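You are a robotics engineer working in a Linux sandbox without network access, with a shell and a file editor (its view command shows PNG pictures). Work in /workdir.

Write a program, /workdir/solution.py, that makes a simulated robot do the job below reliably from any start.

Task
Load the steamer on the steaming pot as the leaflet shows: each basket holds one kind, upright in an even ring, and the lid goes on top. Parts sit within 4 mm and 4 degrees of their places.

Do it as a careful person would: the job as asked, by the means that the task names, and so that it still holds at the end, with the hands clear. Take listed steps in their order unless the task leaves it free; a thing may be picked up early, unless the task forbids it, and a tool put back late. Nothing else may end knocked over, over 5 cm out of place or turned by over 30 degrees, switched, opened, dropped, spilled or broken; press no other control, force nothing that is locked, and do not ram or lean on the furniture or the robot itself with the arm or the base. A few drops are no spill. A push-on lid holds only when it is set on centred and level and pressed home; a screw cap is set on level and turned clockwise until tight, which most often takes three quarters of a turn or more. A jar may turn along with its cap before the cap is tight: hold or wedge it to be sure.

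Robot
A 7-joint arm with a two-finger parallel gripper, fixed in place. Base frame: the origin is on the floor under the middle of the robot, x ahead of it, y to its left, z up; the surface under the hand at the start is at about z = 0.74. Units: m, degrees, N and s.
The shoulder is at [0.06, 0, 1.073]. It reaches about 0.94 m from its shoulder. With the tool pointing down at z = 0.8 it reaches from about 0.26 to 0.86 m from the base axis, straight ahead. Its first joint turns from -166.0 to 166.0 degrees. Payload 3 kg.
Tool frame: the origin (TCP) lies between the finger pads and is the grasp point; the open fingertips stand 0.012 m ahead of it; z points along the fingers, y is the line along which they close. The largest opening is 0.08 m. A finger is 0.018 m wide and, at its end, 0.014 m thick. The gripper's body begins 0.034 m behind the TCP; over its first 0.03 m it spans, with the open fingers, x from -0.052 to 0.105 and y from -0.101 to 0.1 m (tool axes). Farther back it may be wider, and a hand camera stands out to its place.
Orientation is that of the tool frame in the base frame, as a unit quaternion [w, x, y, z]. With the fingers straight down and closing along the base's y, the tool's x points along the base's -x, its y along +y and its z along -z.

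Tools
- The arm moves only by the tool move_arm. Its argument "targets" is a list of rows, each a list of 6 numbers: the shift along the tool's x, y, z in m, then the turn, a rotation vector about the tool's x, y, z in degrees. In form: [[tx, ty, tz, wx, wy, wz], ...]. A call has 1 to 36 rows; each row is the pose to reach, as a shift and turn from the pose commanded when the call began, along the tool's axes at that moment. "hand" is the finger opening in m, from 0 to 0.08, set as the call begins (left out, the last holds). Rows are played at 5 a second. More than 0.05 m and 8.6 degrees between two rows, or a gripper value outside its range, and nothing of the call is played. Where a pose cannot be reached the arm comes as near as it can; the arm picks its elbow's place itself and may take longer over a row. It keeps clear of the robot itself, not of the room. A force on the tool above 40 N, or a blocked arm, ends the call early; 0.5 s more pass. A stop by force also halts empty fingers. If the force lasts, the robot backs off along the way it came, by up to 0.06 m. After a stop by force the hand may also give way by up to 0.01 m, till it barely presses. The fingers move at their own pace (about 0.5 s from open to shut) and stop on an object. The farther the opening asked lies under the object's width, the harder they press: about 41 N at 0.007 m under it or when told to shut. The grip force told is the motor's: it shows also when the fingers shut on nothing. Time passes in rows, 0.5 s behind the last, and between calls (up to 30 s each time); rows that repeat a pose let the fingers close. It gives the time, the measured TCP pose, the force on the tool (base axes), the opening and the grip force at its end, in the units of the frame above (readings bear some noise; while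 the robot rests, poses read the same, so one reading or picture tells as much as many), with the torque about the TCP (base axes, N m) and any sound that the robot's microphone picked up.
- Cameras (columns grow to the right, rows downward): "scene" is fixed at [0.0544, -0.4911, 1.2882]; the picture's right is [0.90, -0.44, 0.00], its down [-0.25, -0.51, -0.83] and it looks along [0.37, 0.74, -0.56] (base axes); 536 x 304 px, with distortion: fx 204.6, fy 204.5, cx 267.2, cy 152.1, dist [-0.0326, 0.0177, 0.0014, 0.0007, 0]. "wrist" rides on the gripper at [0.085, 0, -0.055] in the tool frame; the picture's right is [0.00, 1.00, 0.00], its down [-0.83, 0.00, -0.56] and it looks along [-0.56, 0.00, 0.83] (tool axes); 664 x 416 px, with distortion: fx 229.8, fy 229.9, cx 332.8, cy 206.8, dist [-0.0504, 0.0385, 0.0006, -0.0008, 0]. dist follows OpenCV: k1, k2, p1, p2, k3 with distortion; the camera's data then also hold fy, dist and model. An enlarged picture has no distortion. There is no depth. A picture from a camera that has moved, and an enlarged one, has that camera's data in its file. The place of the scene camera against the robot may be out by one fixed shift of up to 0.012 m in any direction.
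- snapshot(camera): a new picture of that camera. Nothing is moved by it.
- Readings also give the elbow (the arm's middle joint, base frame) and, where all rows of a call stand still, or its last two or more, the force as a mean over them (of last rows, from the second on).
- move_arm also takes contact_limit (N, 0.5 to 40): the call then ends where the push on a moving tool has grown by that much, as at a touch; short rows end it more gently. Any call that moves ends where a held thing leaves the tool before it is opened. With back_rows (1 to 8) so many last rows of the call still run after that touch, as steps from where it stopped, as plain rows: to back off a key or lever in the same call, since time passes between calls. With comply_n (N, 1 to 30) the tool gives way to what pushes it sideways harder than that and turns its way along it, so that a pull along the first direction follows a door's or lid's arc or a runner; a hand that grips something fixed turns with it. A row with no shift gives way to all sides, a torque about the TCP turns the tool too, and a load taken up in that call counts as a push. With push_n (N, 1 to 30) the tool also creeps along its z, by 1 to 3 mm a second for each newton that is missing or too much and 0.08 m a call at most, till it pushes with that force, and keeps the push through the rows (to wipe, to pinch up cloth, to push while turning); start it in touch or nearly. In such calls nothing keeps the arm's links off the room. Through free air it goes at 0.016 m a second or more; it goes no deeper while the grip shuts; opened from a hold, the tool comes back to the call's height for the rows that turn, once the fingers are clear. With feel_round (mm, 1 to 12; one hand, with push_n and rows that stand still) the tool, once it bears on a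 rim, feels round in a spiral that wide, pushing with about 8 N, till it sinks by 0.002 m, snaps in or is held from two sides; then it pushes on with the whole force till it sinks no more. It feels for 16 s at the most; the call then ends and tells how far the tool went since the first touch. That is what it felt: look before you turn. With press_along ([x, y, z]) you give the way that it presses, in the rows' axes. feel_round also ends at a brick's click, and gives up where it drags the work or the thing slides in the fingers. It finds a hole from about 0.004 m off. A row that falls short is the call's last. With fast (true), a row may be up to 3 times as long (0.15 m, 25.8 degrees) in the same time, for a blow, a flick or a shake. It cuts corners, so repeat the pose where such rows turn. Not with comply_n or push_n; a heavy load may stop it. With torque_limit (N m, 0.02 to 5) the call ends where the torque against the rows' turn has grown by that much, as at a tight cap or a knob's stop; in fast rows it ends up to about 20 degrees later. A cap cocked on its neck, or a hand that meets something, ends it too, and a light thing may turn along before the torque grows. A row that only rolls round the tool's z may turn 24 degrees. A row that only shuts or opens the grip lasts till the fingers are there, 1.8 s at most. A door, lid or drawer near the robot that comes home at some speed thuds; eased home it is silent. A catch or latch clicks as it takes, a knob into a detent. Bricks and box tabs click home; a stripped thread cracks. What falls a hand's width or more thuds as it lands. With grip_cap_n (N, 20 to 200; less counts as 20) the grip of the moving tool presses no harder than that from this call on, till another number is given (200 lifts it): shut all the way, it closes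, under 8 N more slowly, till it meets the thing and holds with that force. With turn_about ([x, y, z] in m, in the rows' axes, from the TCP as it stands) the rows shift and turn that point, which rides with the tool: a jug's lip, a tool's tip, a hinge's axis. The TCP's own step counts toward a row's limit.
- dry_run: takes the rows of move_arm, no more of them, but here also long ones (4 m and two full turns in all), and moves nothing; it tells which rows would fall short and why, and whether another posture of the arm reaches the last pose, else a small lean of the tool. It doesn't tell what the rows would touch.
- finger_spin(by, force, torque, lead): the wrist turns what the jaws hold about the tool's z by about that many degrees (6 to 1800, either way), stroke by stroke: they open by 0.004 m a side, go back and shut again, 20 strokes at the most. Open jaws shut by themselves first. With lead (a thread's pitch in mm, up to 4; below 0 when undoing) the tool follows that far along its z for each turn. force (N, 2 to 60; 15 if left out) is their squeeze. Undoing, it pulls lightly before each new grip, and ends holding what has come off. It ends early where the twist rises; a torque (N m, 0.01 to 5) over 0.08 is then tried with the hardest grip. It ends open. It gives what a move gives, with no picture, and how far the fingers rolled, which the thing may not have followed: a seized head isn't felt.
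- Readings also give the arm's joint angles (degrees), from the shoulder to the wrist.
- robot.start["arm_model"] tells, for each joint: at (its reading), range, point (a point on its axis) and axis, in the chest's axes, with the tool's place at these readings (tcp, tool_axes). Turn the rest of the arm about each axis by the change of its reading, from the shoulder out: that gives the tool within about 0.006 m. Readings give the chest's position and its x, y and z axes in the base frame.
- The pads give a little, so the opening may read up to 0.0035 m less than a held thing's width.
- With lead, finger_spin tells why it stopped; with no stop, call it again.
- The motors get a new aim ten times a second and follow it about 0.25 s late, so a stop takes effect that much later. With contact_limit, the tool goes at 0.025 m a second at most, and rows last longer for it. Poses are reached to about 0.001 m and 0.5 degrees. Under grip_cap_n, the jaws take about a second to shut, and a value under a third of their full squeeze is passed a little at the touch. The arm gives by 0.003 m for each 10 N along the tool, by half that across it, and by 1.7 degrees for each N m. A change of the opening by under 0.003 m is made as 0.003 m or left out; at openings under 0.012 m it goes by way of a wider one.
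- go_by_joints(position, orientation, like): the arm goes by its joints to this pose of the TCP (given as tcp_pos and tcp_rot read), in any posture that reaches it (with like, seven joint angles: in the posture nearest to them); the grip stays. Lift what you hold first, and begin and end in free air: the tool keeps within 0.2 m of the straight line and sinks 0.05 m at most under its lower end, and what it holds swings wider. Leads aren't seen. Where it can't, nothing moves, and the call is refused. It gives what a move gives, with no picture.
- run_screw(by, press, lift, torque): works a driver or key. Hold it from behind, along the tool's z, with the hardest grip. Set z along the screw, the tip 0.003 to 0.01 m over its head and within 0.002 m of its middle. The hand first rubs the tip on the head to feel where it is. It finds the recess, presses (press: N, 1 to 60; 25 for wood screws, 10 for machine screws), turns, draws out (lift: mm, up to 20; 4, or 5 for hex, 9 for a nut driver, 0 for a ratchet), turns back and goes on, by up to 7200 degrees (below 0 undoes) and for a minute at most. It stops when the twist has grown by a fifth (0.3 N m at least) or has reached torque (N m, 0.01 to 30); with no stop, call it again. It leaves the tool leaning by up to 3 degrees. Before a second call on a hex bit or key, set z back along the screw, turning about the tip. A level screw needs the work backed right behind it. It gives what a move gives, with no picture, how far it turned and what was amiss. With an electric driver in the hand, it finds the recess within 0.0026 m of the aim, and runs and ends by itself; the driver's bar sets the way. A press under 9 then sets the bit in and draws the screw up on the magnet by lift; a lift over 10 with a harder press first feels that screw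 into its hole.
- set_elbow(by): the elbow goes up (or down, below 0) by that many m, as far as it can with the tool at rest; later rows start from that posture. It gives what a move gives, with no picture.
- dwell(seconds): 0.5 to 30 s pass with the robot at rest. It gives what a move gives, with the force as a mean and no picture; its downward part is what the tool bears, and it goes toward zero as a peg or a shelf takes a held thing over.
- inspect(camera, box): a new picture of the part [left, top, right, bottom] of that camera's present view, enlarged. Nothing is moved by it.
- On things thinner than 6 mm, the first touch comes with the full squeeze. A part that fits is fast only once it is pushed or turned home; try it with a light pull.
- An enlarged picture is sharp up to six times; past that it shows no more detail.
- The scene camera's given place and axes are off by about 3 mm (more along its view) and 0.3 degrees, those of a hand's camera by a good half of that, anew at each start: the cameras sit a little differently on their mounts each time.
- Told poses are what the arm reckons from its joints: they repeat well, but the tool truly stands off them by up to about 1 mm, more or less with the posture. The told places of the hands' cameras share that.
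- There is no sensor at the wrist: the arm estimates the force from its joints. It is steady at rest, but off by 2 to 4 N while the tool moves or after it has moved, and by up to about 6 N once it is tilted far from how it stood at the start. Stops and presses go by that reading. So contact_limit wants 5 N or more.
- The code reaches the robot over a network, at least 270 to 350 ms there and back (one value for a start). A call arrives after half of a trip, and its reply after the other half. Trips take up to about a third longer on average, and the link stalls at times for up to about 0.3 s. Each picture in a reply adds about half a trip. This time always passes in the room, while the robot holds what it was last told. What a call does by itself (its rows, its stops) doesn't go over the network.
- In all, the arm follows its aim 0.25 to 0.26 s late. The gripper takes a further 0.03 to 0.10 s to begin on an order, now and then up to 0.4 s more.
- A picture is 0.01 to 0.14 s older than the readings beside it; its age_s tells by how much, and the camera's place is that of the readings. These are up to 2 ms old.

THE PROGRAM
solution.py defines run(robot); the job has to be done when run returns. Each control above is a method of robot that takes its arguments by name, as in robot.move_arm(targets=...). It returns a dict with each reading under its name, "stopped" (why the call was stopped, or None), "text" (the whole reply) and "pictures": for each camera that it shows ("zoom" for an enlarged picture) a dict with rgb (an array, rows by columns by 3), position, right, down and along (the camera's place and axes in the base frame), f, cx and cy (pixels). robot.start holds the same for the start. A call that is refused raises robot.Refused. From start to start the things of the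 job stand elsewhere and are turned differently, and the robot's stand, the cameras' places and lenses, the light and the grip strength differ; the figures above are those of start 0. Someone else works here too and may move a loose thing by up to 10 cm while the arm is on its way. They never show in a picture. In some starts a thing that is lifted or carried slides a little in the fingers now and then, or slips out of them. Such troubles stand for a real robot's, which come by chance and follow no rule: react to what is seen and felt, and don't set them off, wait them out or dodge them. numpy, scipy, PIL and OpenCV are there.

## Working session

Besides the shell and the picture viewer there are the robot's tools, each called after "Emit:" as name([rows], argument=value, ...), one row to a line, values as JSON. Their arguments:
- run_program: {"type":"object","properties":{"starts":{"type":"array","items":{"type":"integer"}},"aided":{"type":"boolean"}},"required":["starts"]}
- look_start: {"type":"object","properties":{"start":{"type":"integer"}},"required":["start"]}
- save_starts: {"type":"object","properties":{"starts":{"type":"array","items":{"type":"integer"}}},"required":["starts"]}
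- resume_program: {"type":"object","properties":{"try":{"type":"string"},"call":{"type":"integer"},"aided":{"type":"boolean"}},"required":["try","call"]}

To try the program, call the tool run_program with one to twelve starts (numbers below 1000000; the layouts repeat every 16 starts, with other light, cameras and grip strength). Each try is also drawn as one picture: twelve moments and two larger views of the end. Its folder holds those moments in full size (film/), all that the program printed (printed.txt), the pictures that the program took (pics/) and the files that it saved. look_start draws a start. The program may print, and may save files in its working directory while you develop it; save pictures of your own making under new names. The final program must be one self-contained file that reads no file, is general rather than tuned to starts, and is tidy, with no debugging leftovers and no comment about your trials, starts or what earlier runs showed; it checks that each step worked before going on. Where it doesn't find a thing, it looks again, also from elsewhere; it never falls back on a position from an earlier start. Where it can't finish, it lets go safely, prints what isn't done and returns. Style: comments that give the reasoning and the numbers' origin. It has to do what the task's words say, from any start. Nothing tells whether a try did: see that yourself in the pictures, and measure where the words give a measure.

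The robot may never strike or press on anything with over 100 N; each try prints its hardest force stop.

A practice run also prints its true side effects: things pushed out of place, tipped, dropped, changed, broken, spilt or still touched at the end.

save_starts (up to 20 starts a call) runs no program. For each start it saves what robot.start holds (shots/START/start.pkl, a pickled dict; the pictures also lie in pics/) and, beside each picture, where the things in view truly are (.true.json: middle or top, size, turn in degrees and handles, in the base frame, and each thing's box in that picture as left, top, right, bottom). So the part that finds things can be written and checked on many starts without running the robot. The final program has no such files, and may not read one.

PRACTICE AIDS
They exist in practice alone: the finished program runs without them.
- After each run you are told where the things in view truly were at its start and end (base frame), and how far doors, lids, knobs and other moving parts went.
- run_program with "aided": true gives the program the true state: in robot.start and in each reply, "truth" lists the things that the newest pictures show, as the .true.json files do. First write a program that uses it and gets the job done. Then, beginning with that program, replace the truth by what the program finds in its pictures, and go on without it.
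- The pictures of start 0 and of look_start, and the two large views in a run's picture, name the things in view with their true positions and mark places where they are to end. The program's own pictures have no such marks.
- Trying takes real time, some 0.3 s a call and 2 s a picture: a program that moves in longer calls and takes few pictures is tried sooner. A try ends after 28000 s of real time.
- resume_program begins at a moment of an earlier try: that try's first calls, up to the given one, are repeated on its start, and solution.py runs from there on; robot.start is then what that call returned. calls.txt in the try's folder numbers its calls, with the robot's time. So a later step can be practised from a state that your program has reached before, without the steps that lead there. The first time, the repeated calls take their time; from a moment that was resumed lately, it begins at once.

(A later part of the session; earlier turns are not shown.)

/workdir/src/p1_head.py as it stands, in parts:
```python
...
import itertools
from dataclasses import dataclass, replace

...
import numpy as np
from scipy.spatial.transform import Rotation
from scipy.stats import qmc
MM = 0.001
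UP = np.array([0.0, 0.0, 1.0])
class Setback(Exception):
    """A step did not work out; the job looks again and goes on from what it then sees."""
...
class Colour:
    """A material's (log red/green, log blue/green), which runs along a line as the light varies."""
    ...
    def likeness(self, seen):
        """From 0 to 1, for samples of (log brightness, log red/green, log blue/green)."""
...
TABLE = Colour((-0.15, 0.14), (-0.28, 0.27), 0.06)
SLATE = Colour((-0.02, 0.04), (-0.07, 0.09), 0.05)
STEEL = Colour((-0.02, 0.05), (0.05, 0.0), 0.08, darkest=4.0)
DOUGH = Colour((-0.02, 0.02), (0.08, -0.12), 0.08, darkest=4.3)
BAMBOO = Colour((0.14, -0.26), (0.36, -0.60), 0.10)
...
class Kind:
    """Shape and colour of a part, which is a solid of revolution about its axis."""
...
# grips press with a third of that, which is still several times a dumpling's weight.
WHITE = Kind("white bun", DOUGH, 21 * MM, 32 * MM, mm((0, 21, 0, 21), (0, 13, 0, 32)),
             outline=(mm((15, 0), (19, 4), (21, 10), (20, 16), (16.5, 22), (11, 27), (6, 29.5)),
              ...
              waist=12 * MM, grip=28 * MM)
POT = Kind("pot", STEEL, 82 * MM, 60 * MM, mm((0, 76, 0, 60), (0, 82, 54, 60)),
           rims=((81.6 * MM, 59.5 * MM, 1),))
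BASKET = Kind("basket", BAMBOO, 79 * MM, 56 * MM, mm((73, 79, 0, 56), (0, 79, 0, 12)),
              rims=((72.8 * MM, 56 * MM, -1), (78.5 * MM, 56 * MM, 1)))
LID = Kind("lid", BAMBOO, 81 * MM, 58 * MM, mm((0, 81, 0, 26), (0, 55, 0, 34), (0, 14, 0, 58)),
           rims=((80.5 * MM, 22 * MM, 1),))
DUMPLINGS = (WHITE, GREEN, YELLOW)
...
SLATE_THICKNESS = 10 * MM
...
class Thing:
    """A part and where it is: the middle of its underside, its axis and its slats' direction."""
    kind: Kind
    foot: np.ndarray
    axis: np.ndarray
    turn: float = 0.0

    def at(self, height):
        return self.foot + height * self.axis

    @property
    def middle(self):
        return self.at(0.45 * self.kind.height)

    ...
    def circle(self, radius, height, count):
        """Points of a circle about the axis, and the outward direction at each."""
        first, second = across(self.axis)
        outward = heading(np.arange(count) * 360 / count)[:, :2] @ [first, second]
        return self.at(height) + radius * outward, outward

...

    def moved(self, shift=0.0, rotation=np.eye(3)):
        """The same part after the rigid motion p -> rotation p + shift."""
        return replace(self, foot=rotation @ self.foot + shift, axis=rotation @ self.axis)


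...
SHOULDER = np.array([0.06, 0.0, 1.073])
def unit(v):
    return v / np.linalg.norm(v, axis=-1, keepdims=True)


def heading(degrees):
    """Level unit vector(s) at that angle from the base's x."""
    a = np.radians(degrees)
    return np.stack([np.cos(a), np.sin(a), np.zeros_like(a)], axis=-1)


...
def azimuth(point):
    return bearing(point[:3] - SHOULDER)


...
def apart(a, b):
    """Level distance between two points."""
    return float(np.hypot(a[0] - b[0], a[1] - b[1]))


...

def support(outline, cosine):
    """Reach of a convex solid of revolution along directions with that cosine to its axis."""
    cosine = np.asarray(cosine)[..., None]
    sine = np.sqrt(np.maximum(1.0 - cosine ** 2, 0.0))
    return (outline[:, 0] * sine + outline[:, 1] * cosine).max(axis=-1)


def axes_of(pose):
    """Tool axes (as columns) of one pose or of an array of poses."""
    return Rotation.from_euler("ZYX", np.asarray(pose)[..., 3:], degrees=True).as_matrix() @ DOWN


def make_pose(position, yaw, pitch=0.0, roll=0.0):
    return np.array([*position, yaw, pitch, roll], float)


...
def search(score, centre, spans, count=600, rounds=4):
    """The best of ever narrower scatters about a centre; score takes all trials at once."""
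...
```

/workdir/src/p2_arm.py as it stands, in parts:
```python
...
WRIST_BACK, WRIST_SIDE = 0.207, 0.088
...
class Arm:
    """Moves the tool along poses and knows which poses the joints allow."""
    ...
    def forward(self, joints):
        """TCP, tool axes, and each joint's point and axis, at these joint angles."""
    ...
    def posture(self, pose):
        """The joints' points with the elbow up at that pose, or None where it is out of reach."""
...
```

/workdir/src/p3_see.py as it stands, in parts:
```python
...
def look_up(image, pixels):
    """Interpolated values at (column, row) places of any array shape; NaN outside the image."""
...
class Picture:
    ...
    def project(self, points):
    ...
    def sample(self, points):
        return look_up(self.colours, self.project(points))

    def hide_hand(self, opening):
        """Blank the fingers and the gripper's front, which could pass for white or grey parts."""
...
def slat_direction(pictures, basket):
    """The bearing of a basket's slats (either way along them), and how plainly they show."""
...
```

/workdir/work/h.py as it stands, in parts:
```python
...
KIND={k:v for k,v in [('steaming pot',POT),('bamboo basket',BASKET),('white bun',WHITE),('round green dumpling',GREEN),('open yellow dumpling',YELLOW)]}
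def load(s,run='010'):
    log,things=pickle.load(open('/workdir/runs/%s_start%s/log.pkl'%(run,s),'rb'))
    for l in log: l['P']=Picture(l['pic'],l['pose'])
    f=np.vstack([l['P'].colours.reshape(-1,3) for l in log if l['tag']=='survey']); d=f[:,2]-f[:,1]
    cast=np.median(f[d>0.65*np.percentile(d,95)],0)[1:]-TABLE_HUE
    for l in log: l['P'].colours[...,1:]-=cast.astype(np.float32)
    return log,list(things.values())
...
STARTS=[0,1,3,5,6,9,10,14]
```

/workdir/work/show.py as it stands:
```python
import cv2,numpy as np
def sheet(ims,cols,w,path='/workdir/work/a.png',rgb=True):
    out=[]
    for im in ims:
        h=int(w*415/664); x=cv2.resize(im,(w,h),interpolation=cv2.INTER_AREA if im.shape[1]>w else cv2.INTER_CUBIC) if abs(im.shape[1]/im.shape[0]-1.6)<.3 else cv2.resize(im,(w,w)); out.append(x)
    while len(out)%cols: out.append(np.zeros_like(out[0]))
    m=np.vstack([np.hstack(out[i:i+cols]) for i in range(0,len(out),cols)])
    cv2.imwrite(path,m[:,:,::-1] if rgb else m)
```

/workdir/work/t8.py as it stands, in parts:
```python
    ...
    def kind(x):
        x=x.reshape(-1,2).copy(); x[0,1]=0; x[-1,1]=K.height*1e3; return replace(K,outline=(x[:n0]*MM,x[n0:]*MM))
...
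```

```bash
cd /workdir && python3 - <<'E'
s=open('src/p1_head.py').read()
a=s.index('WHITE = Kind('); b=s.index('POT = Kind(')
s=s[:a]+'''BUN = (mm((15.6, 0), (19.4, 3.2), (21, 8.3), (20.1, 15.4), (17.2, 20.5), (11.6, 25.7), (5.7, 28.6)),
       mm((5.6, 29), (4, 32)))
WHITE = Kind("white bun", DOUGH, 21 * MM, 32 * MM, mm((0, 21, 0, 21), (0, 13, 0, 32)),
             outline=BUN, waist=11 * MM, grip=37 * MM)
GREEN = Kind("green dumpling", Colour((-0.29, -0.55), (-0.24, -0.90), 0.15), 19 * MM, 29 * MM,
             WHITE.solid * 19 / 21, outline=tuple(piece * 19 / 21 for piece in BUN),
             waist=10.5 * MM, grip=34 * MM)
YELLOW = Kind("yellow dumpling", Colour((0.15, -0.70), (0.26, -1.35), 0.10), 15.5 * MM, 31 * MM,
              mm((0, 15.5, 0, 31)),
              outline=(mm((12.3, 0), (15.1, 4), (15.6, 12.5), (15.1, 17.7), (13.8, 23)),
                       mm((14, 22.8), (15.6, 27.9), (0, 31))),
              waist=12 * MM, grip=28 * MM)
'''+s[b:]
s=s.replace('((72.8 * MM, 56 * MM, -1), (78.5 * MM, 56 * MM, 1))','((72.4 * MM, 56 * MM, -1), (79 * MM, 56 * MM, 1))')
s=s.replace('''    def moved(self,''','''    def distance(self, points):
        """How far points lie from the part; below zero inside it."""
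        height = (points - self.foot) @ self.axis
        radius = np.linalg.norm(points - self.foot - height[..., None] * self.axis, axis=-1)
        return np.min([beyond(np.maximum(radius - outer, inner - radius if inner else -1),
                              np.maximum(height - top, bottom - height))
                       for inner, outer, bottom, top in self.kind.solid], axis=0)

    def hull(self, margin=0.0):
        """Points round the part's outside."""
        return np.vstack([self.circle(outer + margin, height, 24)[0]
                          for _, outer, bottom, top in self.kind.solid
                          for height in (bottom, top + margin)])

    def moved(self,''')
s=s.replace('''def support(outline''','''def beyond(*excesses):
    """Distance from a box, given how far a point lies past it along each of its axes."""
    return (np.sqrt(sum(np.maximum(excess, 0) ** 2 for excess in excesses))
            + np.minimum(np.max(excesses, axis=0), 0))


def support(outline''')
s=s.replace('from scipy.spatial.transform','from scipy.spatial import cKDTree\nfrom scipy.spatial.transform')
open('src/p1_head.py','w').write(s)
E
cat > src/p4_scene.py <<'E'
# ---------------------------------------------------------------------------------------------
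# The table and what stands on it
# ---------------------------------------------------------------------------------------------

# Maps of the table have cells of 4 mm and cover all that the arm can reach in front and beside it.
CELL = 4 * MM
MAP_CORNER = np.array([-0.3, -1.1, 0.0])
MAP = MAP_CORNER + CELL * np.dstack([*np.mgrid[:350, :550], np.zeros((350, 550))])

# The leaflet on its stand, measured in pictures.
LEAFLET_WIDTH, LEAFLET_TOP, LEAFLET_LEAN = 0.43, 0.27, 29.0


def on_map(image, points):
    """A map's values under the points."""
    cells = (points[..., :2] - MAP_CORNER[:2]) / CELL
    return np.nan_to_num(look_up(image.astype(np.float32), cells[..., ::-1]))


def disc(radius, hole=-1.0):
    reach = int(radius / CELL)
    distance = CELL * np.hypot(*np.mgrid[-reach:reach + 1, -reach:reach + 1])
    return ((distance <= radius) & (distance > hole)).astype(np.float32)


def mean_over(image, kernel):
    return cv2.filter2D(image.astype(np.float32), -1, kernel / kernel.sum())


def peaks(score, least, spacing):
    """The cells where a map is best within that spacing, with their scores, the best first."""
    score, found = score.copy(), []
    while score.max() > least:
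        cell = np.unravel_index(score.argmax(), score.shape)
        found.append((cell, score[cell]))
        cv2.circle(score, (int(cell[1]), int(cell[0])), int(spacing / CELL), 0, -1)
    return found


def largest_patch(mask):
    """The cells of a mask's largest connected patch, once specks and threads are taken off."""
    mask = cv2.morphologyEx(mask.astype(np.uint8), cv2.MORPH_OPEN, np.ones((3, 3)))
    count, labels, sizes, _ = cv2.connectedComponentsWithStats(mask)
    if count < 2:
        raise Setback("the table or the slate is not in the pictures")
    return np.argwhere(labels == 1 + sizes[1:, cv2.CC_STAT_AREA].argmax())


def table_pixels(picture):
    """The table is the largest blue thing in view."""
    colours = picture.colours[np.isfinite(picture.colours[..., 0])]
    blueness = colours[:, 2] - colours[:, 1]
    return colours[blueness > max(0.2, 0.65 * np.percentile(blueness, 95))]


def dumpling_map(kind, seen, slate=0.0):
    """How well a dumpling's colour fills a disc of its size round each cell."""
    like = kind.colour.likeness(seen) * (1 - slate)
    # Seen from above, half of an open dumpling is filling.
    return np.minimum(mean_over(like, disc(kind.radius)) * (1.6 if kind is YELLOW else 1), 1.2)


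@dataclass
class Slab:
    """An upright box: its middle, its bearing and its half sizes."""
    middle: np.ndarray
    turn: float
    half: np.ndarray

    def excess(self, points):
        return np.abs((points - self.middle) @ self.axes.T) - self.half

    @property
    def axes(self):
        return np.array([heading(self.turn), heading(self.turn + 90), UP])

    def distance(self, points):
        return beyond(*np.moveaxis(self.excess(points), -1, 0))

    def hull(self, margin=0.0):
        signs = np.array(list(itertools.product((-1, 1), repeat=3)))
        return self.middle + signs * (self.half + margin) @ self.axes


@dataclass
class Leaflet:
    """The middle of the leaflet's lower edge, and the bearing in which a reader faces it."""
    foot: np.ndarray
    facing: float

    def distance(self, points):
        right, back, up = np.moveaxis(
            (points - self.foot) @ np.array([heading(self.facing - 90), heading(self.facing), UP]).T, -1, 0)
        lean = np.radians(LEAFLET_LEAN)
        return beyond(up * np.sin(lean) - back * np.cos(lean), np.abs(right) - LEAFLET_WIDTH / 2,
                      np.maximum(up - LEAFLET_TOP, back - 0.25))

    def hull(self, margin=0.0):
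        top = LEAFLET_TOP * (UP + np.tan(np.radians(LEAFLET_LEAN)) * heading(self.facing))
        return np.array([self.foot + side * (LEAFLET_WIDTH / 2 + margin) * heading(self.facing - 90) + corner
                         for side in (-1, 1)
                         for corner in (-margin * heading(self.facing), top + margin * UP, top * [1, 1, 0])])


class Survey:
    """Finds things in a sweep of pictures from above, by laying each picture onto level maps."""

    def __init__(self, pictures, height):
        self.height = height
        self.pictures = [picture for picture in pictures if len(table_pixels(picture)) > 8000]
        if not self.pictures:
            raise Setback("the table is not in the pictures")
        for picture in self.pictures:       # even out the exposures: the table gets 4.85
            picture.colours[..., 0] += 4.85 - np.median(table_pixels(picture)[:, 0])
        views = self.views(0.0)
        self.open_table = np.max([TABLE.likeness(seen) for seen, _ in views], axis=0)
        outline = cv2.convexHull(largest_patch(self.open_table > 0.5)[:, ::-1].astype(np.int32))
        self.table = cv2.fillConvexPoly(np.zeros(MAP.shape[:2], np.uint8), outline, 1)

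    def views(self, above):
        """Each picture's colours on a level plane, and a weight that favours steep views."""
        plane = MAP + (self.height + above) * UP
        views = []
        for picture in self.pictures:
            seen = picture.sample(plane)
            steep = unit(picture.origin - plane)[..., 2] ** 4
            views.append((seen, np.where(np.isfinite(seen[..., 0]), steep, 0)))
        return views

    @staticmethod
    def slate_in(seen):
        """The slate is 0.45 darker than the table, and a white bun that much brighter."""
        return SLATE.likeness(seen) * np.nan_to_num(np.clip((4.9 - seen[..., 0]) / 0.15, 0, 1))

    def slate(self):
        views = self.views(SLATE_THICKNESS)
        share = (sum(self.slate_in(seen) * weight for seen, weight in views)
                 / (sum(weight for _, weight in views) + 0.01))
        cells = largest_patch(cv2.erode(self.table, np.ones((5, 5))) * share > 0.5)
        middle, size, turn = cv2.minAreaRect(cells.astype(np.float32))
        return Slab(MAP_CORNER + np.r_[np.multiply(middle, CELL), self.height], turn,
                    np.r_[np.multiply(size, CELL) / 2, SLATE_THICKNESS])

    def spots(self, views, filled, radius, least):
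        """Places where a disc has some colour and the table or the slate lies round it."""
        total, weights = 0.0, 0.03
        for seen, weight in views:
            slate = self.slate_in(seen)
            ground = mean_over(TABLE.likeness(seen) + slate, disc(radius + 22 * MM, radius + 8 * MM))
            weight = cv2.erode(weight, disc(radius * 0.7).astype(np.uint8))
            total = total + weight * filled(seen, slate) * np.minimum(ground / 0.55, 1)
            weights = weights + weight
        return [(MAP[cell] + self.height * UP, score)
                for cell, score in peaks(self.table * total / weights, least, 1.8 * radius)]

    def dumplings(self):
        views = self.views(0.02)
        return [Thing(kind, foot + 5 * MM * UP, UP, score=score) for kind in DUMPLINGS
                for foot, score in self.spots(views, partial(dumpling_map, kind), kind.radius, 0.35)]

    def discs(self, colour, above):
        def filled(seen, slate):
            return mean_over(colour.likeness(seen) * (1 - slate), disc(78 * MM))

        return self.spots(self.views(above), filled, 80 * MM, 0.4)

    def bamboo(self):
        """The baskets and the lid; only a basket shows slats."""
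        things = []
        for foot, score in self.discs(BAMBOO, 0.035):
            picture = min(self.pictures, key=lambda p: apart(p.origin, foot)
                          + np.isnan(p.sample(foot)[0]))
            turn, stripes = slat_direction([picture], Thing(BASKET, foot, UP))
            things.append(Thing(BASKET if stripes > 0.08 else LID, foot, UP, turn, score))
        return things

    def pot(self, bamboo):
        """The steel disc of the pot's size that stands with the baskets."""
        found = [Thing(POT, foot, UP) for foot, _ in self.discs(STEEL, 0.045)
                 if any(0.15 < apart(foot, thing.foot) < 0.4 for thing in bamboo)]
        if not found:
            raise Setback("the pot is not in the pictures")
        return found[0]

    def leaflet(self, pot):
        """The leaflet stands behind the pot; the table shows before its foot and past its ends."""
        half = LEAFLET_WIDTH / 2
        marks = [(side, sign * depth, -sign) for side in np.linspace(-0.9, 0.9, 10) * half
                 for depth in mm(3, 10, 25) for sign in (-1, 1)]
        marks += [(side * (half + sign * depth), 0.008, 2 * sign) for side in (-1, 1)
                  for depth in mm(4, 12, 30) for sign in (-1, 1)]
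        right, back, sign = np.array(marks).T

        def feet(trials):
            return pot.foot + trials[:, 1:2] * heading(trials[:, 0]) + trials[:, 2:] * heading(trials[:, 0] - 90)

        def score(trials):
            points = (feet(trials)[:, None] + back[:, None] * heading(trials[:, :1])
                      + right[:, None] * heading(trials[:, :1] - 90))
            return on_map(self.open_table, points) @ sign

        best = search(score, [azimuth(pot.foot), 0.22, 0.0], [50, 0.12, 0.2], count=6000)
        return Leaflet(feet(best[None])[0], best[0])

    def clutter(self, known):
        """Points that fill whatever else stands on the table: a column reaches as high as no
        picture shows the table, or a known thing, through it."""
        clear = []
        for picture in self.pictures:
            mask = cv2.erode((TABLE.likeness(picture.colours) > 0.3).astype(np.uint8), np.ones((3, 3)))
            for thing in known:
                pixels = picture.project(thing.hull(15 * MM)).astype(np.int32)
                cv2.fillConvexPoly(mask, cv2.convexHull(pixels), 1)
            clear.append(mask.astype(np.float32))
        points = MAP[cv2.erode(self.table, np.ones((7, 7))) > 0] + self.height * UP
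        columns = [np.zeros((1, 3))]
        for _ in range(20):
            points = points + 8 * MM * UP
            for picture, mask in zip(self.pictures, clear):
                points = points[~(look_up(mask, picture.project(points)) > 0.5)] if len(points) else points
            columns.append(points)
        return cKDTree(np.vstack(columns))


E
sed -i 's/^from dataclasses import dataclass, replace/from dataclasses import dataclass, replace\nfrom functools import partial/; s/^    turn: float = 0.0$/    turn: float = 0.0\n    score: float = 1.0      # how plainly it showed in the survey/' src/p1_head.py
cat > work/t9.py <<'E'
exec(open('/workdir/work/h.py').read())
ims=[]
for s in STARTS:
    log,T=load(s); P=[l['P'] for l in log if l['tag']=='survey']
    for p in P: p.hide_hand(0.015)
    t0=time.time(); S=Survey(P,.74); sl=S.slate(); D=S.dumplings(); B=S.bamboo(); pot=S.pot(B); lf=S.leaflet(pot); cl=S.clutter([sl,lf,pot,*D,*B])
    T=log[2]['truth']+log[1]['truth']+log[4]['truth']
    def err(t):
        c=[apart(t.foot,x['centre']) for x in T if KIND.get(x['name']) is t.kind]; return '%.0f'%(min(c)*1e3) if c else '-'
    print(s,'%.1fs'%(time.time()-t0),'slate',sl.half*2e3,'%.0f'%sl.turn,'leaf',(lf.foot-pot.foot)@heading(lf.facing)*1e3//1,(lf.foot-pot.foot)@heading(lf.facing-90)*1e3//1,'%.1f'%lf.facing,'pot',err(pot),[round(float(x[1]),2) for x in S.discs(STEEL,.045)],[(t.kind.name[0],err(t),round(float(t.score),2)) for t in B])
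    print('   ',' '.join('%s%s/%.2f'%(t.kind.name[0],err(t),t.score) for t in D))
    V=S.views(0); w=np.array([v[1] for v in V]); best=w.argmax(0); im=np.zeros(MAP.shape,np.uint8)
    for i,p in enumerate(S.pictures):
        rgb=[l['pic']['rgb'] for l in log if l['P'] is p][0]; x=np.nan_to_num(look_up(rgb.astype(np.float32),p.project(MAP+.74*UP))); im[best==i]=x[best==i]
    c=((cl.data[1:,:2]-MAP_CORNER[:2])/CELL).round().astype(int); h=(cl.data[1:,2]-.74)/.16; im[c[:,0],c[:,1]]=np.c_[255+0*h,255*h,0*h]
    im=cv2.resize(im,None,fx=2,fy=2,interpolation=0)
    px=lambda p:((np.atleast_2d(p)[:,1::-1]-MAP_CORNER[1::-1])/CELL*2+.5).round().astype(np.int32)
    for t in [pot,*D,*B]: cv2.circle(im,tuple(map(int,px(t.foot)[0])),int(t.kind.radius/CELL*2)+1,(255,0,255),1)
    for t in (sl,lf): cv2.polylines(im,[cv2.convexHull(px(t.hull()))],True,(0,255,0),1)
    c=px(pot.foot)[0]; M=cv2.getRotationMatrix2D((float(c[0]),float(c[1])),180-lf.facing,1); M[:,2]+=np.array([250,210])-c
    ims.append(cv2.warpAffine(im,M,(664,415)))
sheet(ims,3,664)
E
python3 work/t9.py
```

```text
0 2.9s slate [268. 272.  20.] 90 leaf 200.0 -88.0 -4.7 pot 4 [0.8, 0.75, 0.62, 0.54, 0.53, 0.47, 0.47, 0.46, 0.44, 0.43] [('b', '6', 0.97), ('b', '9', 0.96), ('l', '-', 0.92), ('l', '-', 0.84)]
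    w2/0.97 w4/0.94 w3/0.93 w9/0.90 w83/0.87 w381/0.85 w343/0.80 w314/0.69 w417/0.68 w426/0.66 w339/0.64 w443/0.63 w115/0.61 w90/0.59 w188/0.59 w336/0.59 w255/0.59 w507/0.58 w140/0.58 w435/0.58 w443/0.57 w488/0.57 w242/0.57 w219/0.56 w441/0.56 w391/0.56 w470/0.54 w197/0.54 w118/0.53 w153/0.53 w500/0.53 w214/0.53 w382/0.53 w186/0.53 w532/0.53 w96/0.52 w565/0.51 w446/0.51 w474/0.50 w598/0.50 w287/0.50 w615/0.50 w463/0.50 w188/0.49 w633/0.49 w314/0.49 w168/0.49 w412/0.47 w410/0.46 w714/0.46 w510/0.45 w270/0.44 w782/0.44 w750/0.44 w132/0.44 w116/0.43 w135/0.43 w99/0.42 w492/0.42 w101/0.42 w520/0.41 w251/0.40 w314/0.39 w306/0.39 w261/0.39 w318/0.38 w344/0.37 w140/0.37 w178/0.37 w328/0.37 w382/0.36 w441/0.36 w631/0.36 g3/0.90 g3/0.89 g2/0.80 g7/0.77 y10/1.17 y9/0.86 y131/0.85 y1/0.69 y7/0.68 y16/0.56 y18/0.40
1 2.9s slate [268. 276.  20.] 90 leaf 173.0 -92.0 -2.3 pot 9 [0.81, 0.74, 0.6, 0.53, 0.49, 0.48, 0.48, 0.48, 0.44] [('b', '2', 0.98), ('b', '3', 0.97), ('b', '3', 0.94), ('l', '-', 0.94)]
    w3/0.94 w3/0.94 w3/0.94 w453/0.89 w2/0.89 w416/0.86 w105/0.82 w409/0.76 w586/0.75 w391/0.73 w534/0.71 w515/0.70 w532/0.65 w425/0.63 w468/0.62 w271/0.61 w144/0.60 w315/0.59 w231/0.59 w239/0.58 w295/0.58 w575/0.57 w536/0.57 w215/0.56 w447/0.55 w209/0.55 w667/0.54 w312/0.54 w483/0.54 w456/0.54 w338/0.54 w560/0.54 w96/0.53 w519/0.53 w351/0.52 w703/0.51 w592/0.51 w611/0.51 w550/0.50 w630/0.50 w570/0.50 w541/0.50 w484/0.48 w686/0.48 w163/0.47 w178/0.47 w593/0.46 w736/0.46 w225/0.46 w194/0.46 w688/0.45 w774/0.44 w308/0.44 w198/0.43 w363/0.43 w127/0.43 w177/0.42 w116/0.41 w119/0.41 w457/0.41 w808/0.40 w453/0.40 w398/0.39 w282/0.38 w239/0.38 w435/0.38 w622/0.38 w258/0.37 w301/0.36 w511/0.35 w145/0.35 w637/0.35 g1/0.92 g2/0.90 g4/0.85 g6/0.81 y78/0.84 y3/0.84 y4/0.73 y2/0.60 y1/0.57
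3 2.4s slate [277.19 268.7   20.  ] 45 leaf 194.0 -61.0 43.3 pot 6 [0.7, 0.58, 0.5, 0.49, 0.49, 0.44, 0.44] [('l', '-', 0.97), ('l', '-', 0.93), ('l', '-', 0.92), ('l', '-', 0.81)]
    w5/0.97 w7/0.96 w3/0.96 w0/0.96 w139/0.89 w246/0.79 w431/0.75 w276/0.73 w241/0.68 w324/0.66 w148/0.65 w216/0.65 w470/0.64 w359/0.64 w318/0.60 w283/0.59 w729/0.59 w373/0.59 w152/0.58 w274/0.58 w213/0.57 w389/0.57 w216/0.56 w195/0.54 w184/0.54 w558/0.54 w272/0.53 w463/0.53 w586/0.53 w185/0.52 w220/0.52 w493/0.51 w134/0.51 w281/0.50 w528/0.50 w408/0.50 w185/0.49 w484/0.49 w563/0.48 w350/0.48 w434/0.48 w174/0.47 w596/0.47 w167/0.46 w527/0.46 w487/0.46 w119/0.46 w619/0.45 w484/0.45 w411/0.45 w275/0.44 w229/0.43 w461/0.42 w713/0.42 w145/0.42 w524/0.41 w213/0.41 w108/0.41 w232/0.40 w628/0.40 w217/0.40 w210/0.40 w398/0.39 w264/0.38 w236/0.38 w445/0.37 w191/0.37 w192/0.37 w238/0.37 w317/0.36 w420/0.36 w308/0.36 w194/0.36 w298/0.36 w201/0.35 g2/0.93 g2/0.88 g9/0.77 g11/0.77 y4/0.99 y3/0.98 y112/0.91 y4/0.57 y3/0.51
5 2.7s slate [277.19 265.87  20.  ] 45 leaf 202.0 -39.0 46.5 pot 6 [0.81, 0.75, 0.62, 0.6, 0.55, 0.51, 0.5, 0.48, 0.47, 0.42] [('b', '1', 0.97), ('b', '2', 0.97), ('l', '-', 0.92), ('l', '-', 0.81)]
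    w1/0.98 w3/0.95 w6/0.91 w4/0.90 w127/0.86 w487/0.78 w348/0.76 w279/0.75 w311/0.74 w419/0.69 w344/0.68 w439/0.68 w386/0.66 w521/0.64 w441/0.64 w412/0.63 w256/0.63 w250/0.63 w509/0.62 w565/0.60 w380/0.60 w392/0.60 w318/0.59 w457/0.59 w180/0.59 w279/0.58 w724/0.57 w342/0.56 w195/0.55 w381/0.55 w527/0.55 w569/0.54 w384/0.54 w604/0.53 w242/0.53 w501/0.52 w643/0.52 w708/0.52 w595/0.51 w202/0.51 w293/0.51 w202/0.51 w585/0.51 w332/0.50 w276/0.50 w363/0.50 w329/0.50 w241/0.49 w637/0.49 w124/0.49 w423/0.48 w417/0.47 w671/0.47 w547/0.46 w846/0.45 w556/0.44 w506/0.44 w160/0.43 w329/0.43 w521/0.42 w118/0.42 w158/0.42 w342/0.42 w230/0.41 w114/0.41 w639/0.40 w787/0.40 w546/0.39 w308/0.38 w267/0.38 w358/0.37 w310/0.37 w460/0.36 w198/0.36 w392/0.36 w674/0.36 w154/0.36 w585/0.36 w439/0.35 g1/0.94 g2/0.92 g2/0.90 g5/0.80 y4/1.18 y1/0.85 y163/0.73 y6/0.72 y2/0.65
6 2.4s slate [274.36 265.87  20.  ] 45 leaf 206.0 -71.0 45.8 pot 10 [0.7, 0.57, 0.56, 0.55, 0.5, 0.43] [('b', '3', 0.97), ('b', '0', 0.93), ('l', '-', 0.92), ('l', '-', 0.86)]
    w2/0.95 w6/0.90 w87/0.87 w3/0.84 w3/0.83 w450/0.77 w426/0.74 w240/0.69 w407/0.68 w503/0.65 w111/0.63 w534/0.63 w339/0.61 w458/0.60 w338/0.59 w214/0.59 w324/0.58 w417/0.57 w268/0.57 w276/0.57 w146/0.57 w236/0.57 w199/0.55 w107/0.55 w246/0.55 w362/0.54 w495/0.53 w193/0.53 w520/0.53 w465/0.52 w87/0.51 w120/0.51 w543/0.51 w468/0.51 w493/0.51 w571/0.49 w184/0.49 w601/0.48 w125/0.47 w148/0.47 w81/0.46 w241/0.45 w171/0.45 w378/0.44 w155/0.43 w233/0.42 w204/0.41 w178/0.39 w221/0.39 w141/0.38 w227/0.37 w599/0.37 w106/0.37 w213/0.36 w594/0.36 w105/0.36 w151/0.35 g2/0.90 g1/0.89 g7/0.74 g2/0.71 y10/0.84 y2/0.77 y4/0.75 y12/0.72 y4/0.57
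9 2.8s slate [277.19 268.7   20.  ] 45 leaf 173.0 91.0 50.4 pot 6 [0.79, 0.71, 0.57, 0.57, 0.54, 0.51, 0.5, 0.42, 0.41] [('b', '3', 0.97), ('b', '5', 0.93), ('l', '-', 0.92), ('l', '-', 0.83)]
    w2/0.98 w1/0.94 w365/0.90 w2/0.89 w7/0.88 w77/0.86 w420/0.78 w554/0.76 w378/0.75 w569/0.74 w418/0.72 w485/0.67 w245/0.67 w502/0.66 w493/0.65 w810/0.62 w324/0.61 w276/0.60 w242/0.59 w170/0.59 w212/0.58 w126/0.58 w148/0.58 w570/0.58 w601/0.57 w90/0.57 w640/0.57 w327/0.56 w208/0.55 w442/0.55 w504/0.54 w695/0.54 w473/0.54 w394/0.53 w80/0.53 w561/0.52 w388/0.52 w736/0.52 w603/0.52 w188/0.51 w444/0.50 w352/0.50 w427/0.50 w563/0.49 w171/0.49 w286/0.48 w190/0.48 w259/0.48 w463/0.48 w296/0.48 w179/0.47 w459/0.47 w266/0.47 w649/0.47 w283/0.46 w678/0.45 w301/0.45 w369/0.45 w561/0.44 w711/0.44 w460/0.44 w226/0.43 w741/0.42 w176/0.42 w125/0.42 w775/0.41 w125/0.41 w117/0.41 w236/0.40 w144/0.40 w171/0.39 w175/0.39 w82/0.39 w253/0.38 w116/0.38 w667/0.38 w271/0.38 w419/0.38 w540/0.37 w114/0.37 w313/0.37 w525/0.37 w314/0.36 w212/0.36 w576/0.36 w352/0.36 w94/0.36 w650/0.35 w597/0.35 g5/0.82 g4/0.77 g7/0.74 g10/0.70 y4/0.82 y2/0.79 y2/0.77 y0/0.71 y72/0.55
10 2.3s slate [274.36 265.87  20.  ] 45 leaf 143.0 -68.0 42.3 pot 1 [0.68, 0.57, 0.5, 0.49, 0.46, 0.42] [('b', '3', 0.98), ('l', '-', 0.92), ('l', '-', 0.92), ('l', '-', 0.81)]
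    w1/0.98 w3/0.96 w2/0.93 w4/0.92 w189/0.88 w480/0.77 w459/0.74 w512/0.72 w248/0.71 w434/0.67 w564/0.66 w634/0.65 w468/0.65 w544/0.65 w504/0.64 w627/0.63 w569/0.60 w391/0.60 w737/0.58 w214/0.58 w216/0.58 w246/0.58 w346/0.58 w209/0.57 w55/0.55 w629/0.54 w208/0.54 w543/0.54 w251/0.52 w701/0.52 w313/0.52 w199/0.52 w580/0.52 w457/0.52 w46/0.51 w316/0.51 w618/0.50 w497/0.50 w462/0.49 w178/0.49 w658/0.49 w497/0.49 w280/0.48 w281/0.47 w697/0.47 w661/0.47 w533/0.46 w265/0.46 w431/0.46 w613/0.45 w573/0.45 w661/0.45 w404/0.45 w245/0.44 w182/0.44 w304/0.44 w215/0.42 w286/0.41 w731/0.41 w507/0.41 w364/0.40 w376/0.39 w423/0.39 w80/0.39 w506/0.38 w200/0.38 w615/0.37 w314/0.37 w242/0.37 w115/0.37 w163/0.37 w275/0.36 w491/0.35 g5/0.79 g13/0.75 g2/0.75 g4/0.74 y11/1.14 y3/0.84 y119/0.67 y6/0.62 y14/0.50 y1/0.43
14 2.8s slate [277.19 268.7   20.  ] 45 leaf 145.0 -64.0 48.9 pot 8 [0.69, 0.68, 0.59, 0.59, 0.53, 0.45, 0.43, 0.4] [('b', '1', 0.97), ('b', '4', 0.95), ('l', '-', 0.92), ('l', '-', 0.84)]
    w1/0.98 w0/0.97 w6/0.90 w116/0.88 w1/0.87 w456/0.80 w453/0.73 w189/0.72 w346/0.71 w375/0.71 w381/0.71 w153/0.66 w546/0.66 w474/0.65 w478/0.63 w555/0.62 w661/0.61 w208/0.61 w319/0.60 w457/0.60 w140/0.59 w283/0.59 w494/0.57 w540/0.57 w190/0.56 w462/0.56 w250/0.56 w455/0.56 w523/0.54 w550/0.54 w222/0.53 w457/0.53 w498/0.53 w122/0.52 w212/0.52 w554/0.52 w146/0.52 w626/0.51 w349/0.51 w584/0.51 w319/0.51 w418/0.51 w161/0.50 w119/0.49 w615/0.49 w298/0.49 w188/0.49 w671/0.48 w174/0.48 w365/0.48 w511/0.48 w587/0.47 w204/0.47 w793/0.47 w332/0.44 w347/0.44 w56/0.44 w216/0.43 w418/0.43 w493/0.42 w296/0.41 w378/0.41 w364/0.41 w757/0.40 w129/0.39 w245/0.39 w685/0.38 w141/0.38 w393/0.38 w705/0.38 w591/0.37 w174/0.37 w426/0.37 w153/0.37 w437/0.36 w279/0.36 g1/0.94 g3/0.76 g2/0.76 g1/0.75 y5/1.18 y6/1.08 y1/0.92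 y127/0.82 y2/0.73 y20/0.37
```

View /workdir/work/a.png

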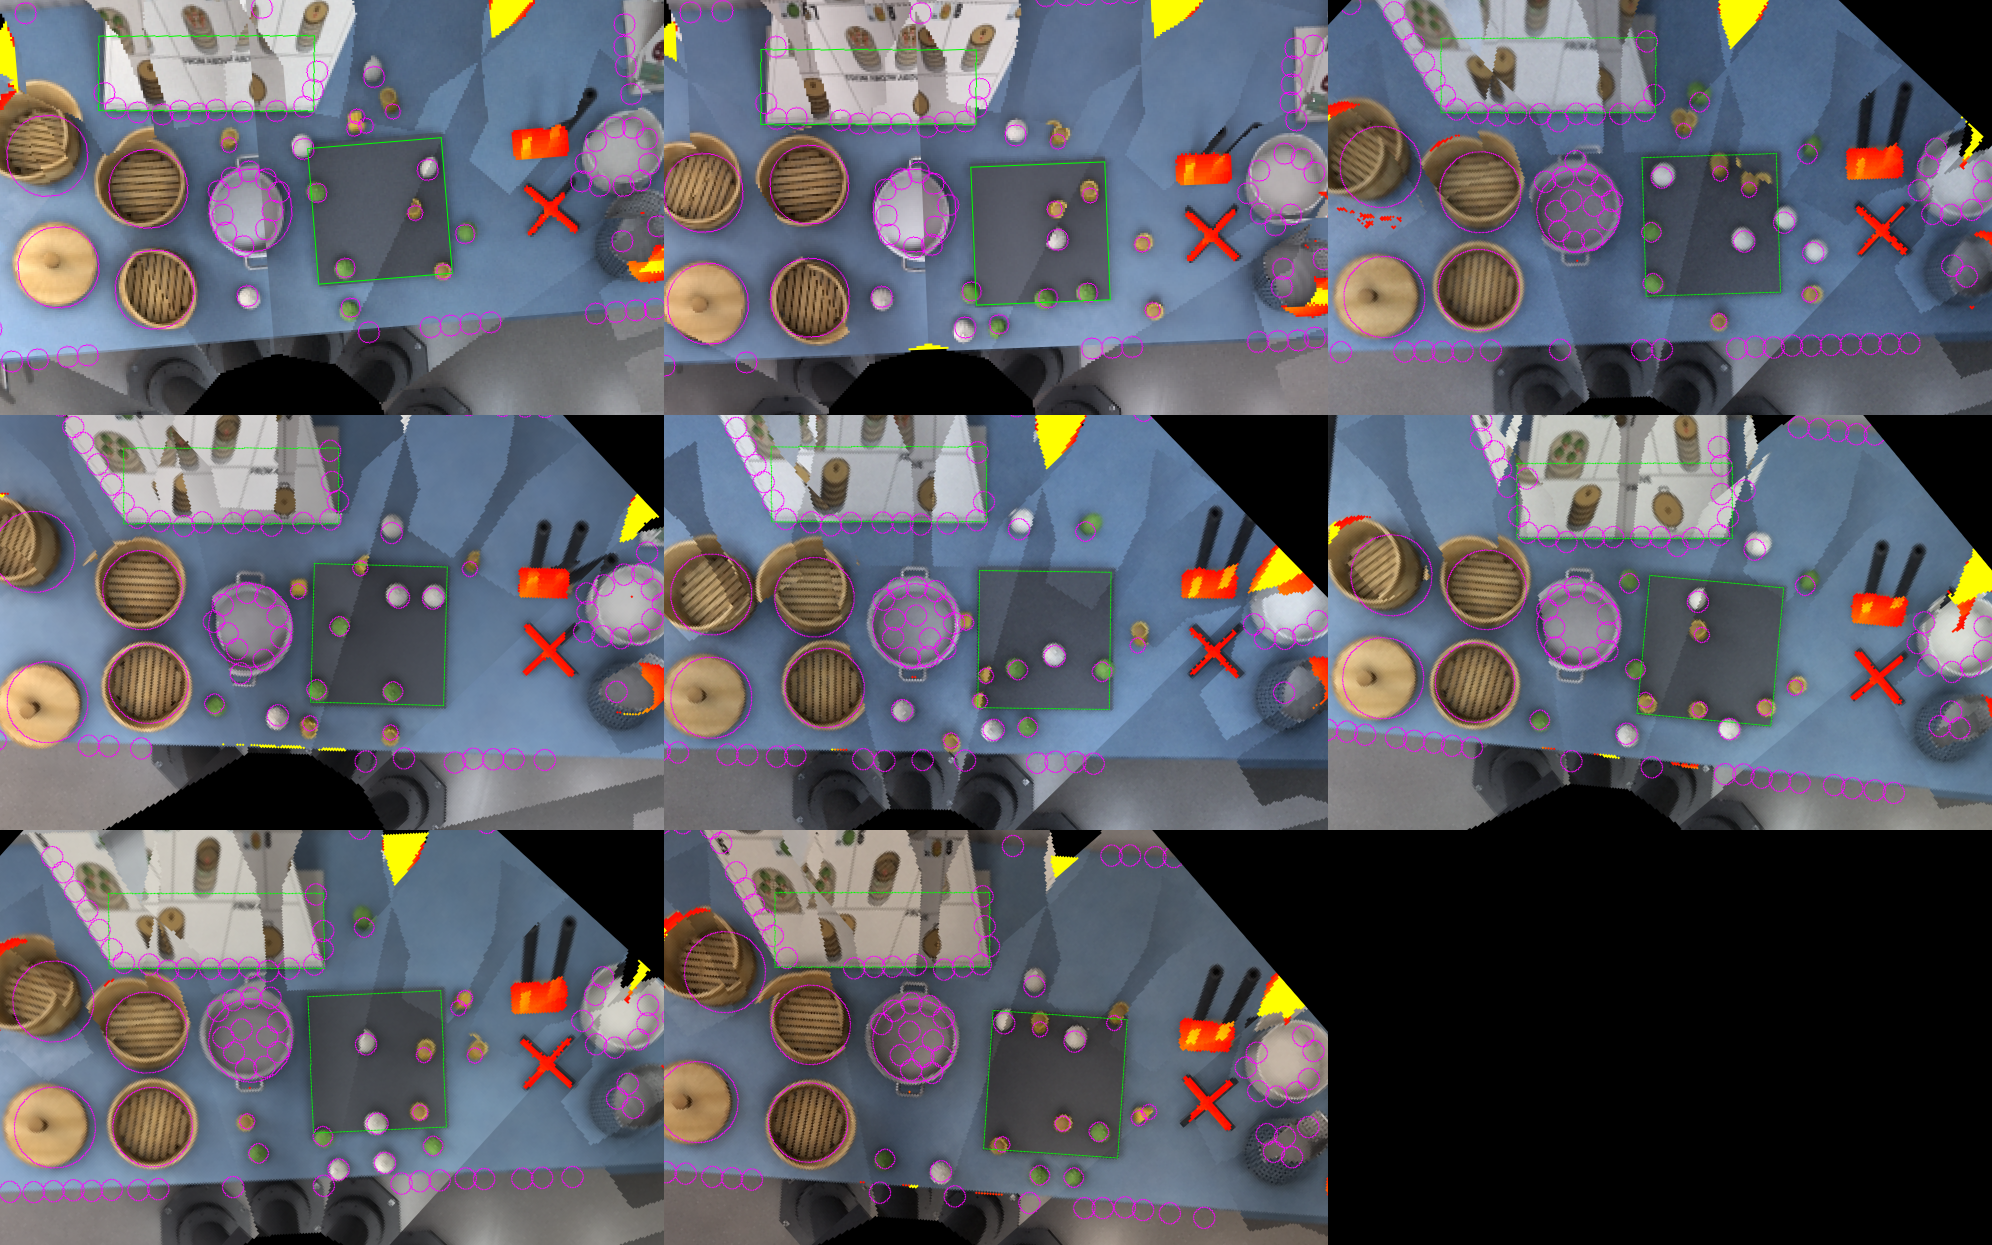

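```bash
cd /workdir && cat > work/t10.py <<'E'
exec(open('/workdir/work/h.py').read())
class R: start=pickle.load(open('shots/0/start.pkl','rb'))
arm=Arm(R); print(arm.model['range'].T); print(R.start.keys())
def ik(pose,N=80):
    self=arm; goal=axes_of(pose); flange=pose[:3]-WRIST_BACK*goal[:,2]
    joints=np.array([azimuth(flange),15.,0,120,0,45,azimuth(flange)-pose[3]]); mobility=np.array([1,1,.15,1,1,1,1])
    for i in range(N):
        tcp,axes,points,ja=self.forward(joints)
        error=np.r_[pose[:3]-tcp,0.3*Rotation.from_matrix(goal@axes.T).as_rotvec()]
        if np.abs(error).max()<.5e-3: break
        slope=np.vstack([np.cross(ja,tcp-points).T,.3*ja.T])*mobility
        step=mobility*(slope.T@np.linalg.solve(slope@slope.T+2e-4*np.eye(6),error)); joints=joints+np.degrees(step)*min(1,.5/np.abs(step).max())
    return i,joints.round(0),round(np.linalg.norm(points[5]-SHOULDER),3)
for p in [(0.336,0,.756,0,0),(0.32,0,.756,0,0),(.26,0,.8,0,0),(.36,0,.756,0,0),(.92,0,.76,180,20),(.92,0,.76,180,30),(.86,0,.8,0,0),(.4,0,.76,0,-25),(.55,0,.76,0,-25),(.55,0,.76,180,45),(.7,0,.76,180,45),(.55,0,.76,90,45),(.55,0,.76,0,45),(.35,0,.86,0,0),(.45,0,1.0,0,0)]:
    pose=make_pose(p[:3],*p[3:]); print(p,ik(pose),arm.posture(pose) is not None)
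t0=time.time(); [arm.posture(make_pose([.5,.1,.76],30,10)) for _ in range(50)]; print((time.time()-t0)/50)
E
python3 work/t10.py; grep -h -o "would meet[^.]*\." -r runs/*/printed.txt | sort | uniq -c
```

```text
[[-164.  -99. -164.    6. -164.  -33. -209.]
 [ 164.   99.  164.  174.  164.  179.  119.]]
dict_keys(['stopped', 'text', 'time', 'tcp_pos', 'tcp_rot', 'force', 'wrist_torque', 'finger_gap', 'grip_force', 'joint angles', 'elbow', 'chest position', 'chest axes', 'pictures', 'arm_model'])
(0.336, 0, 0.756, 0, 0) (4, array([  0.,  16.,   0., 173.,  -0.,  -9.,   0.]), np.float64(0.218)) False
(0.32, 0, 0.756, 0, 0) (4, array([  0.,  15.,   0., 175.,  -0., -11.,   0.]), np.float64(0.204)) False
(0.26, 0, 0.8, 0, 0) (4, array([  0.,  -5.,   0., 189.,   0.,  -4.,   0.]), np.float64(0.13)) False
(0.36, 0, 0.756, 0, 0) (4, array([  0.,  16.,   0., 169.,  -0.,  -6.,   0.]), np.float64(0.239)) True
(0.92, 0, 0.76, 180, 20) (79, array([   0.,   87.,   -0.,   27.,    0.,   46., -180.]), np.float64(0.719)) False
(0.92, 0, 0.76, 180, 30) (5, array([   0.,   77.,   -0.,   51.,   -0.,   22., -180.]), np.float64(0.703)) True
(0.86, 0, 0.8, 0, 0) (5, array([ 0., 74., -0., 40.,  0., 67., -0.]), np.float64(0.715)) False
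(0.4, 0, 0.76, 0, -25) (5, array([  0.,  32.,   0., 170.,   0., -47.,   0.]), np.float64(0.237)) False
(0.55, 0, 0.76, 0, -25) (4, array([  0.,  33.,  -0., 147.,   0., -25.,  -0.]), np.float64(0.361)) True
(0.55, 0, 0.76, 180, 45) (5, array([   0.,   45.,   -0.,  147.,    0.,  -57., -180.]), np.float64(0.363)) False
(0.7, 0, 0.76, 180, 45) (5, array([   0.,   50.,   -0.,  122.,    0.,  -37., -180.]), np.float64(0.488)) False
(0.55, 0, 0.76, 90, 45) (4, array([ 12.,  34.,  -1., 125., -60.,  52., -27.]), np.float64(0.473)) True
(0.55, 0, 0.76, 0, 45) (3, array([ 0., 46.,  0., 99.,  0., 80., -0.]), np.float64(0.583)) True
(0.35, 0, 0.86, 0, 0) (3, array([  0., -16.,   0., 176.,  -0.,  20.,   0.]), np.float64(0.202)) False
(0.45, 0, 1.0, 0, 0) (3, array([  0., -22.,   0., 153.,  -0.,  49.,   0.]), np.float64(0.33)) True
0.0006358909606933593
      3 would meet the robot's body; short by 0.
```

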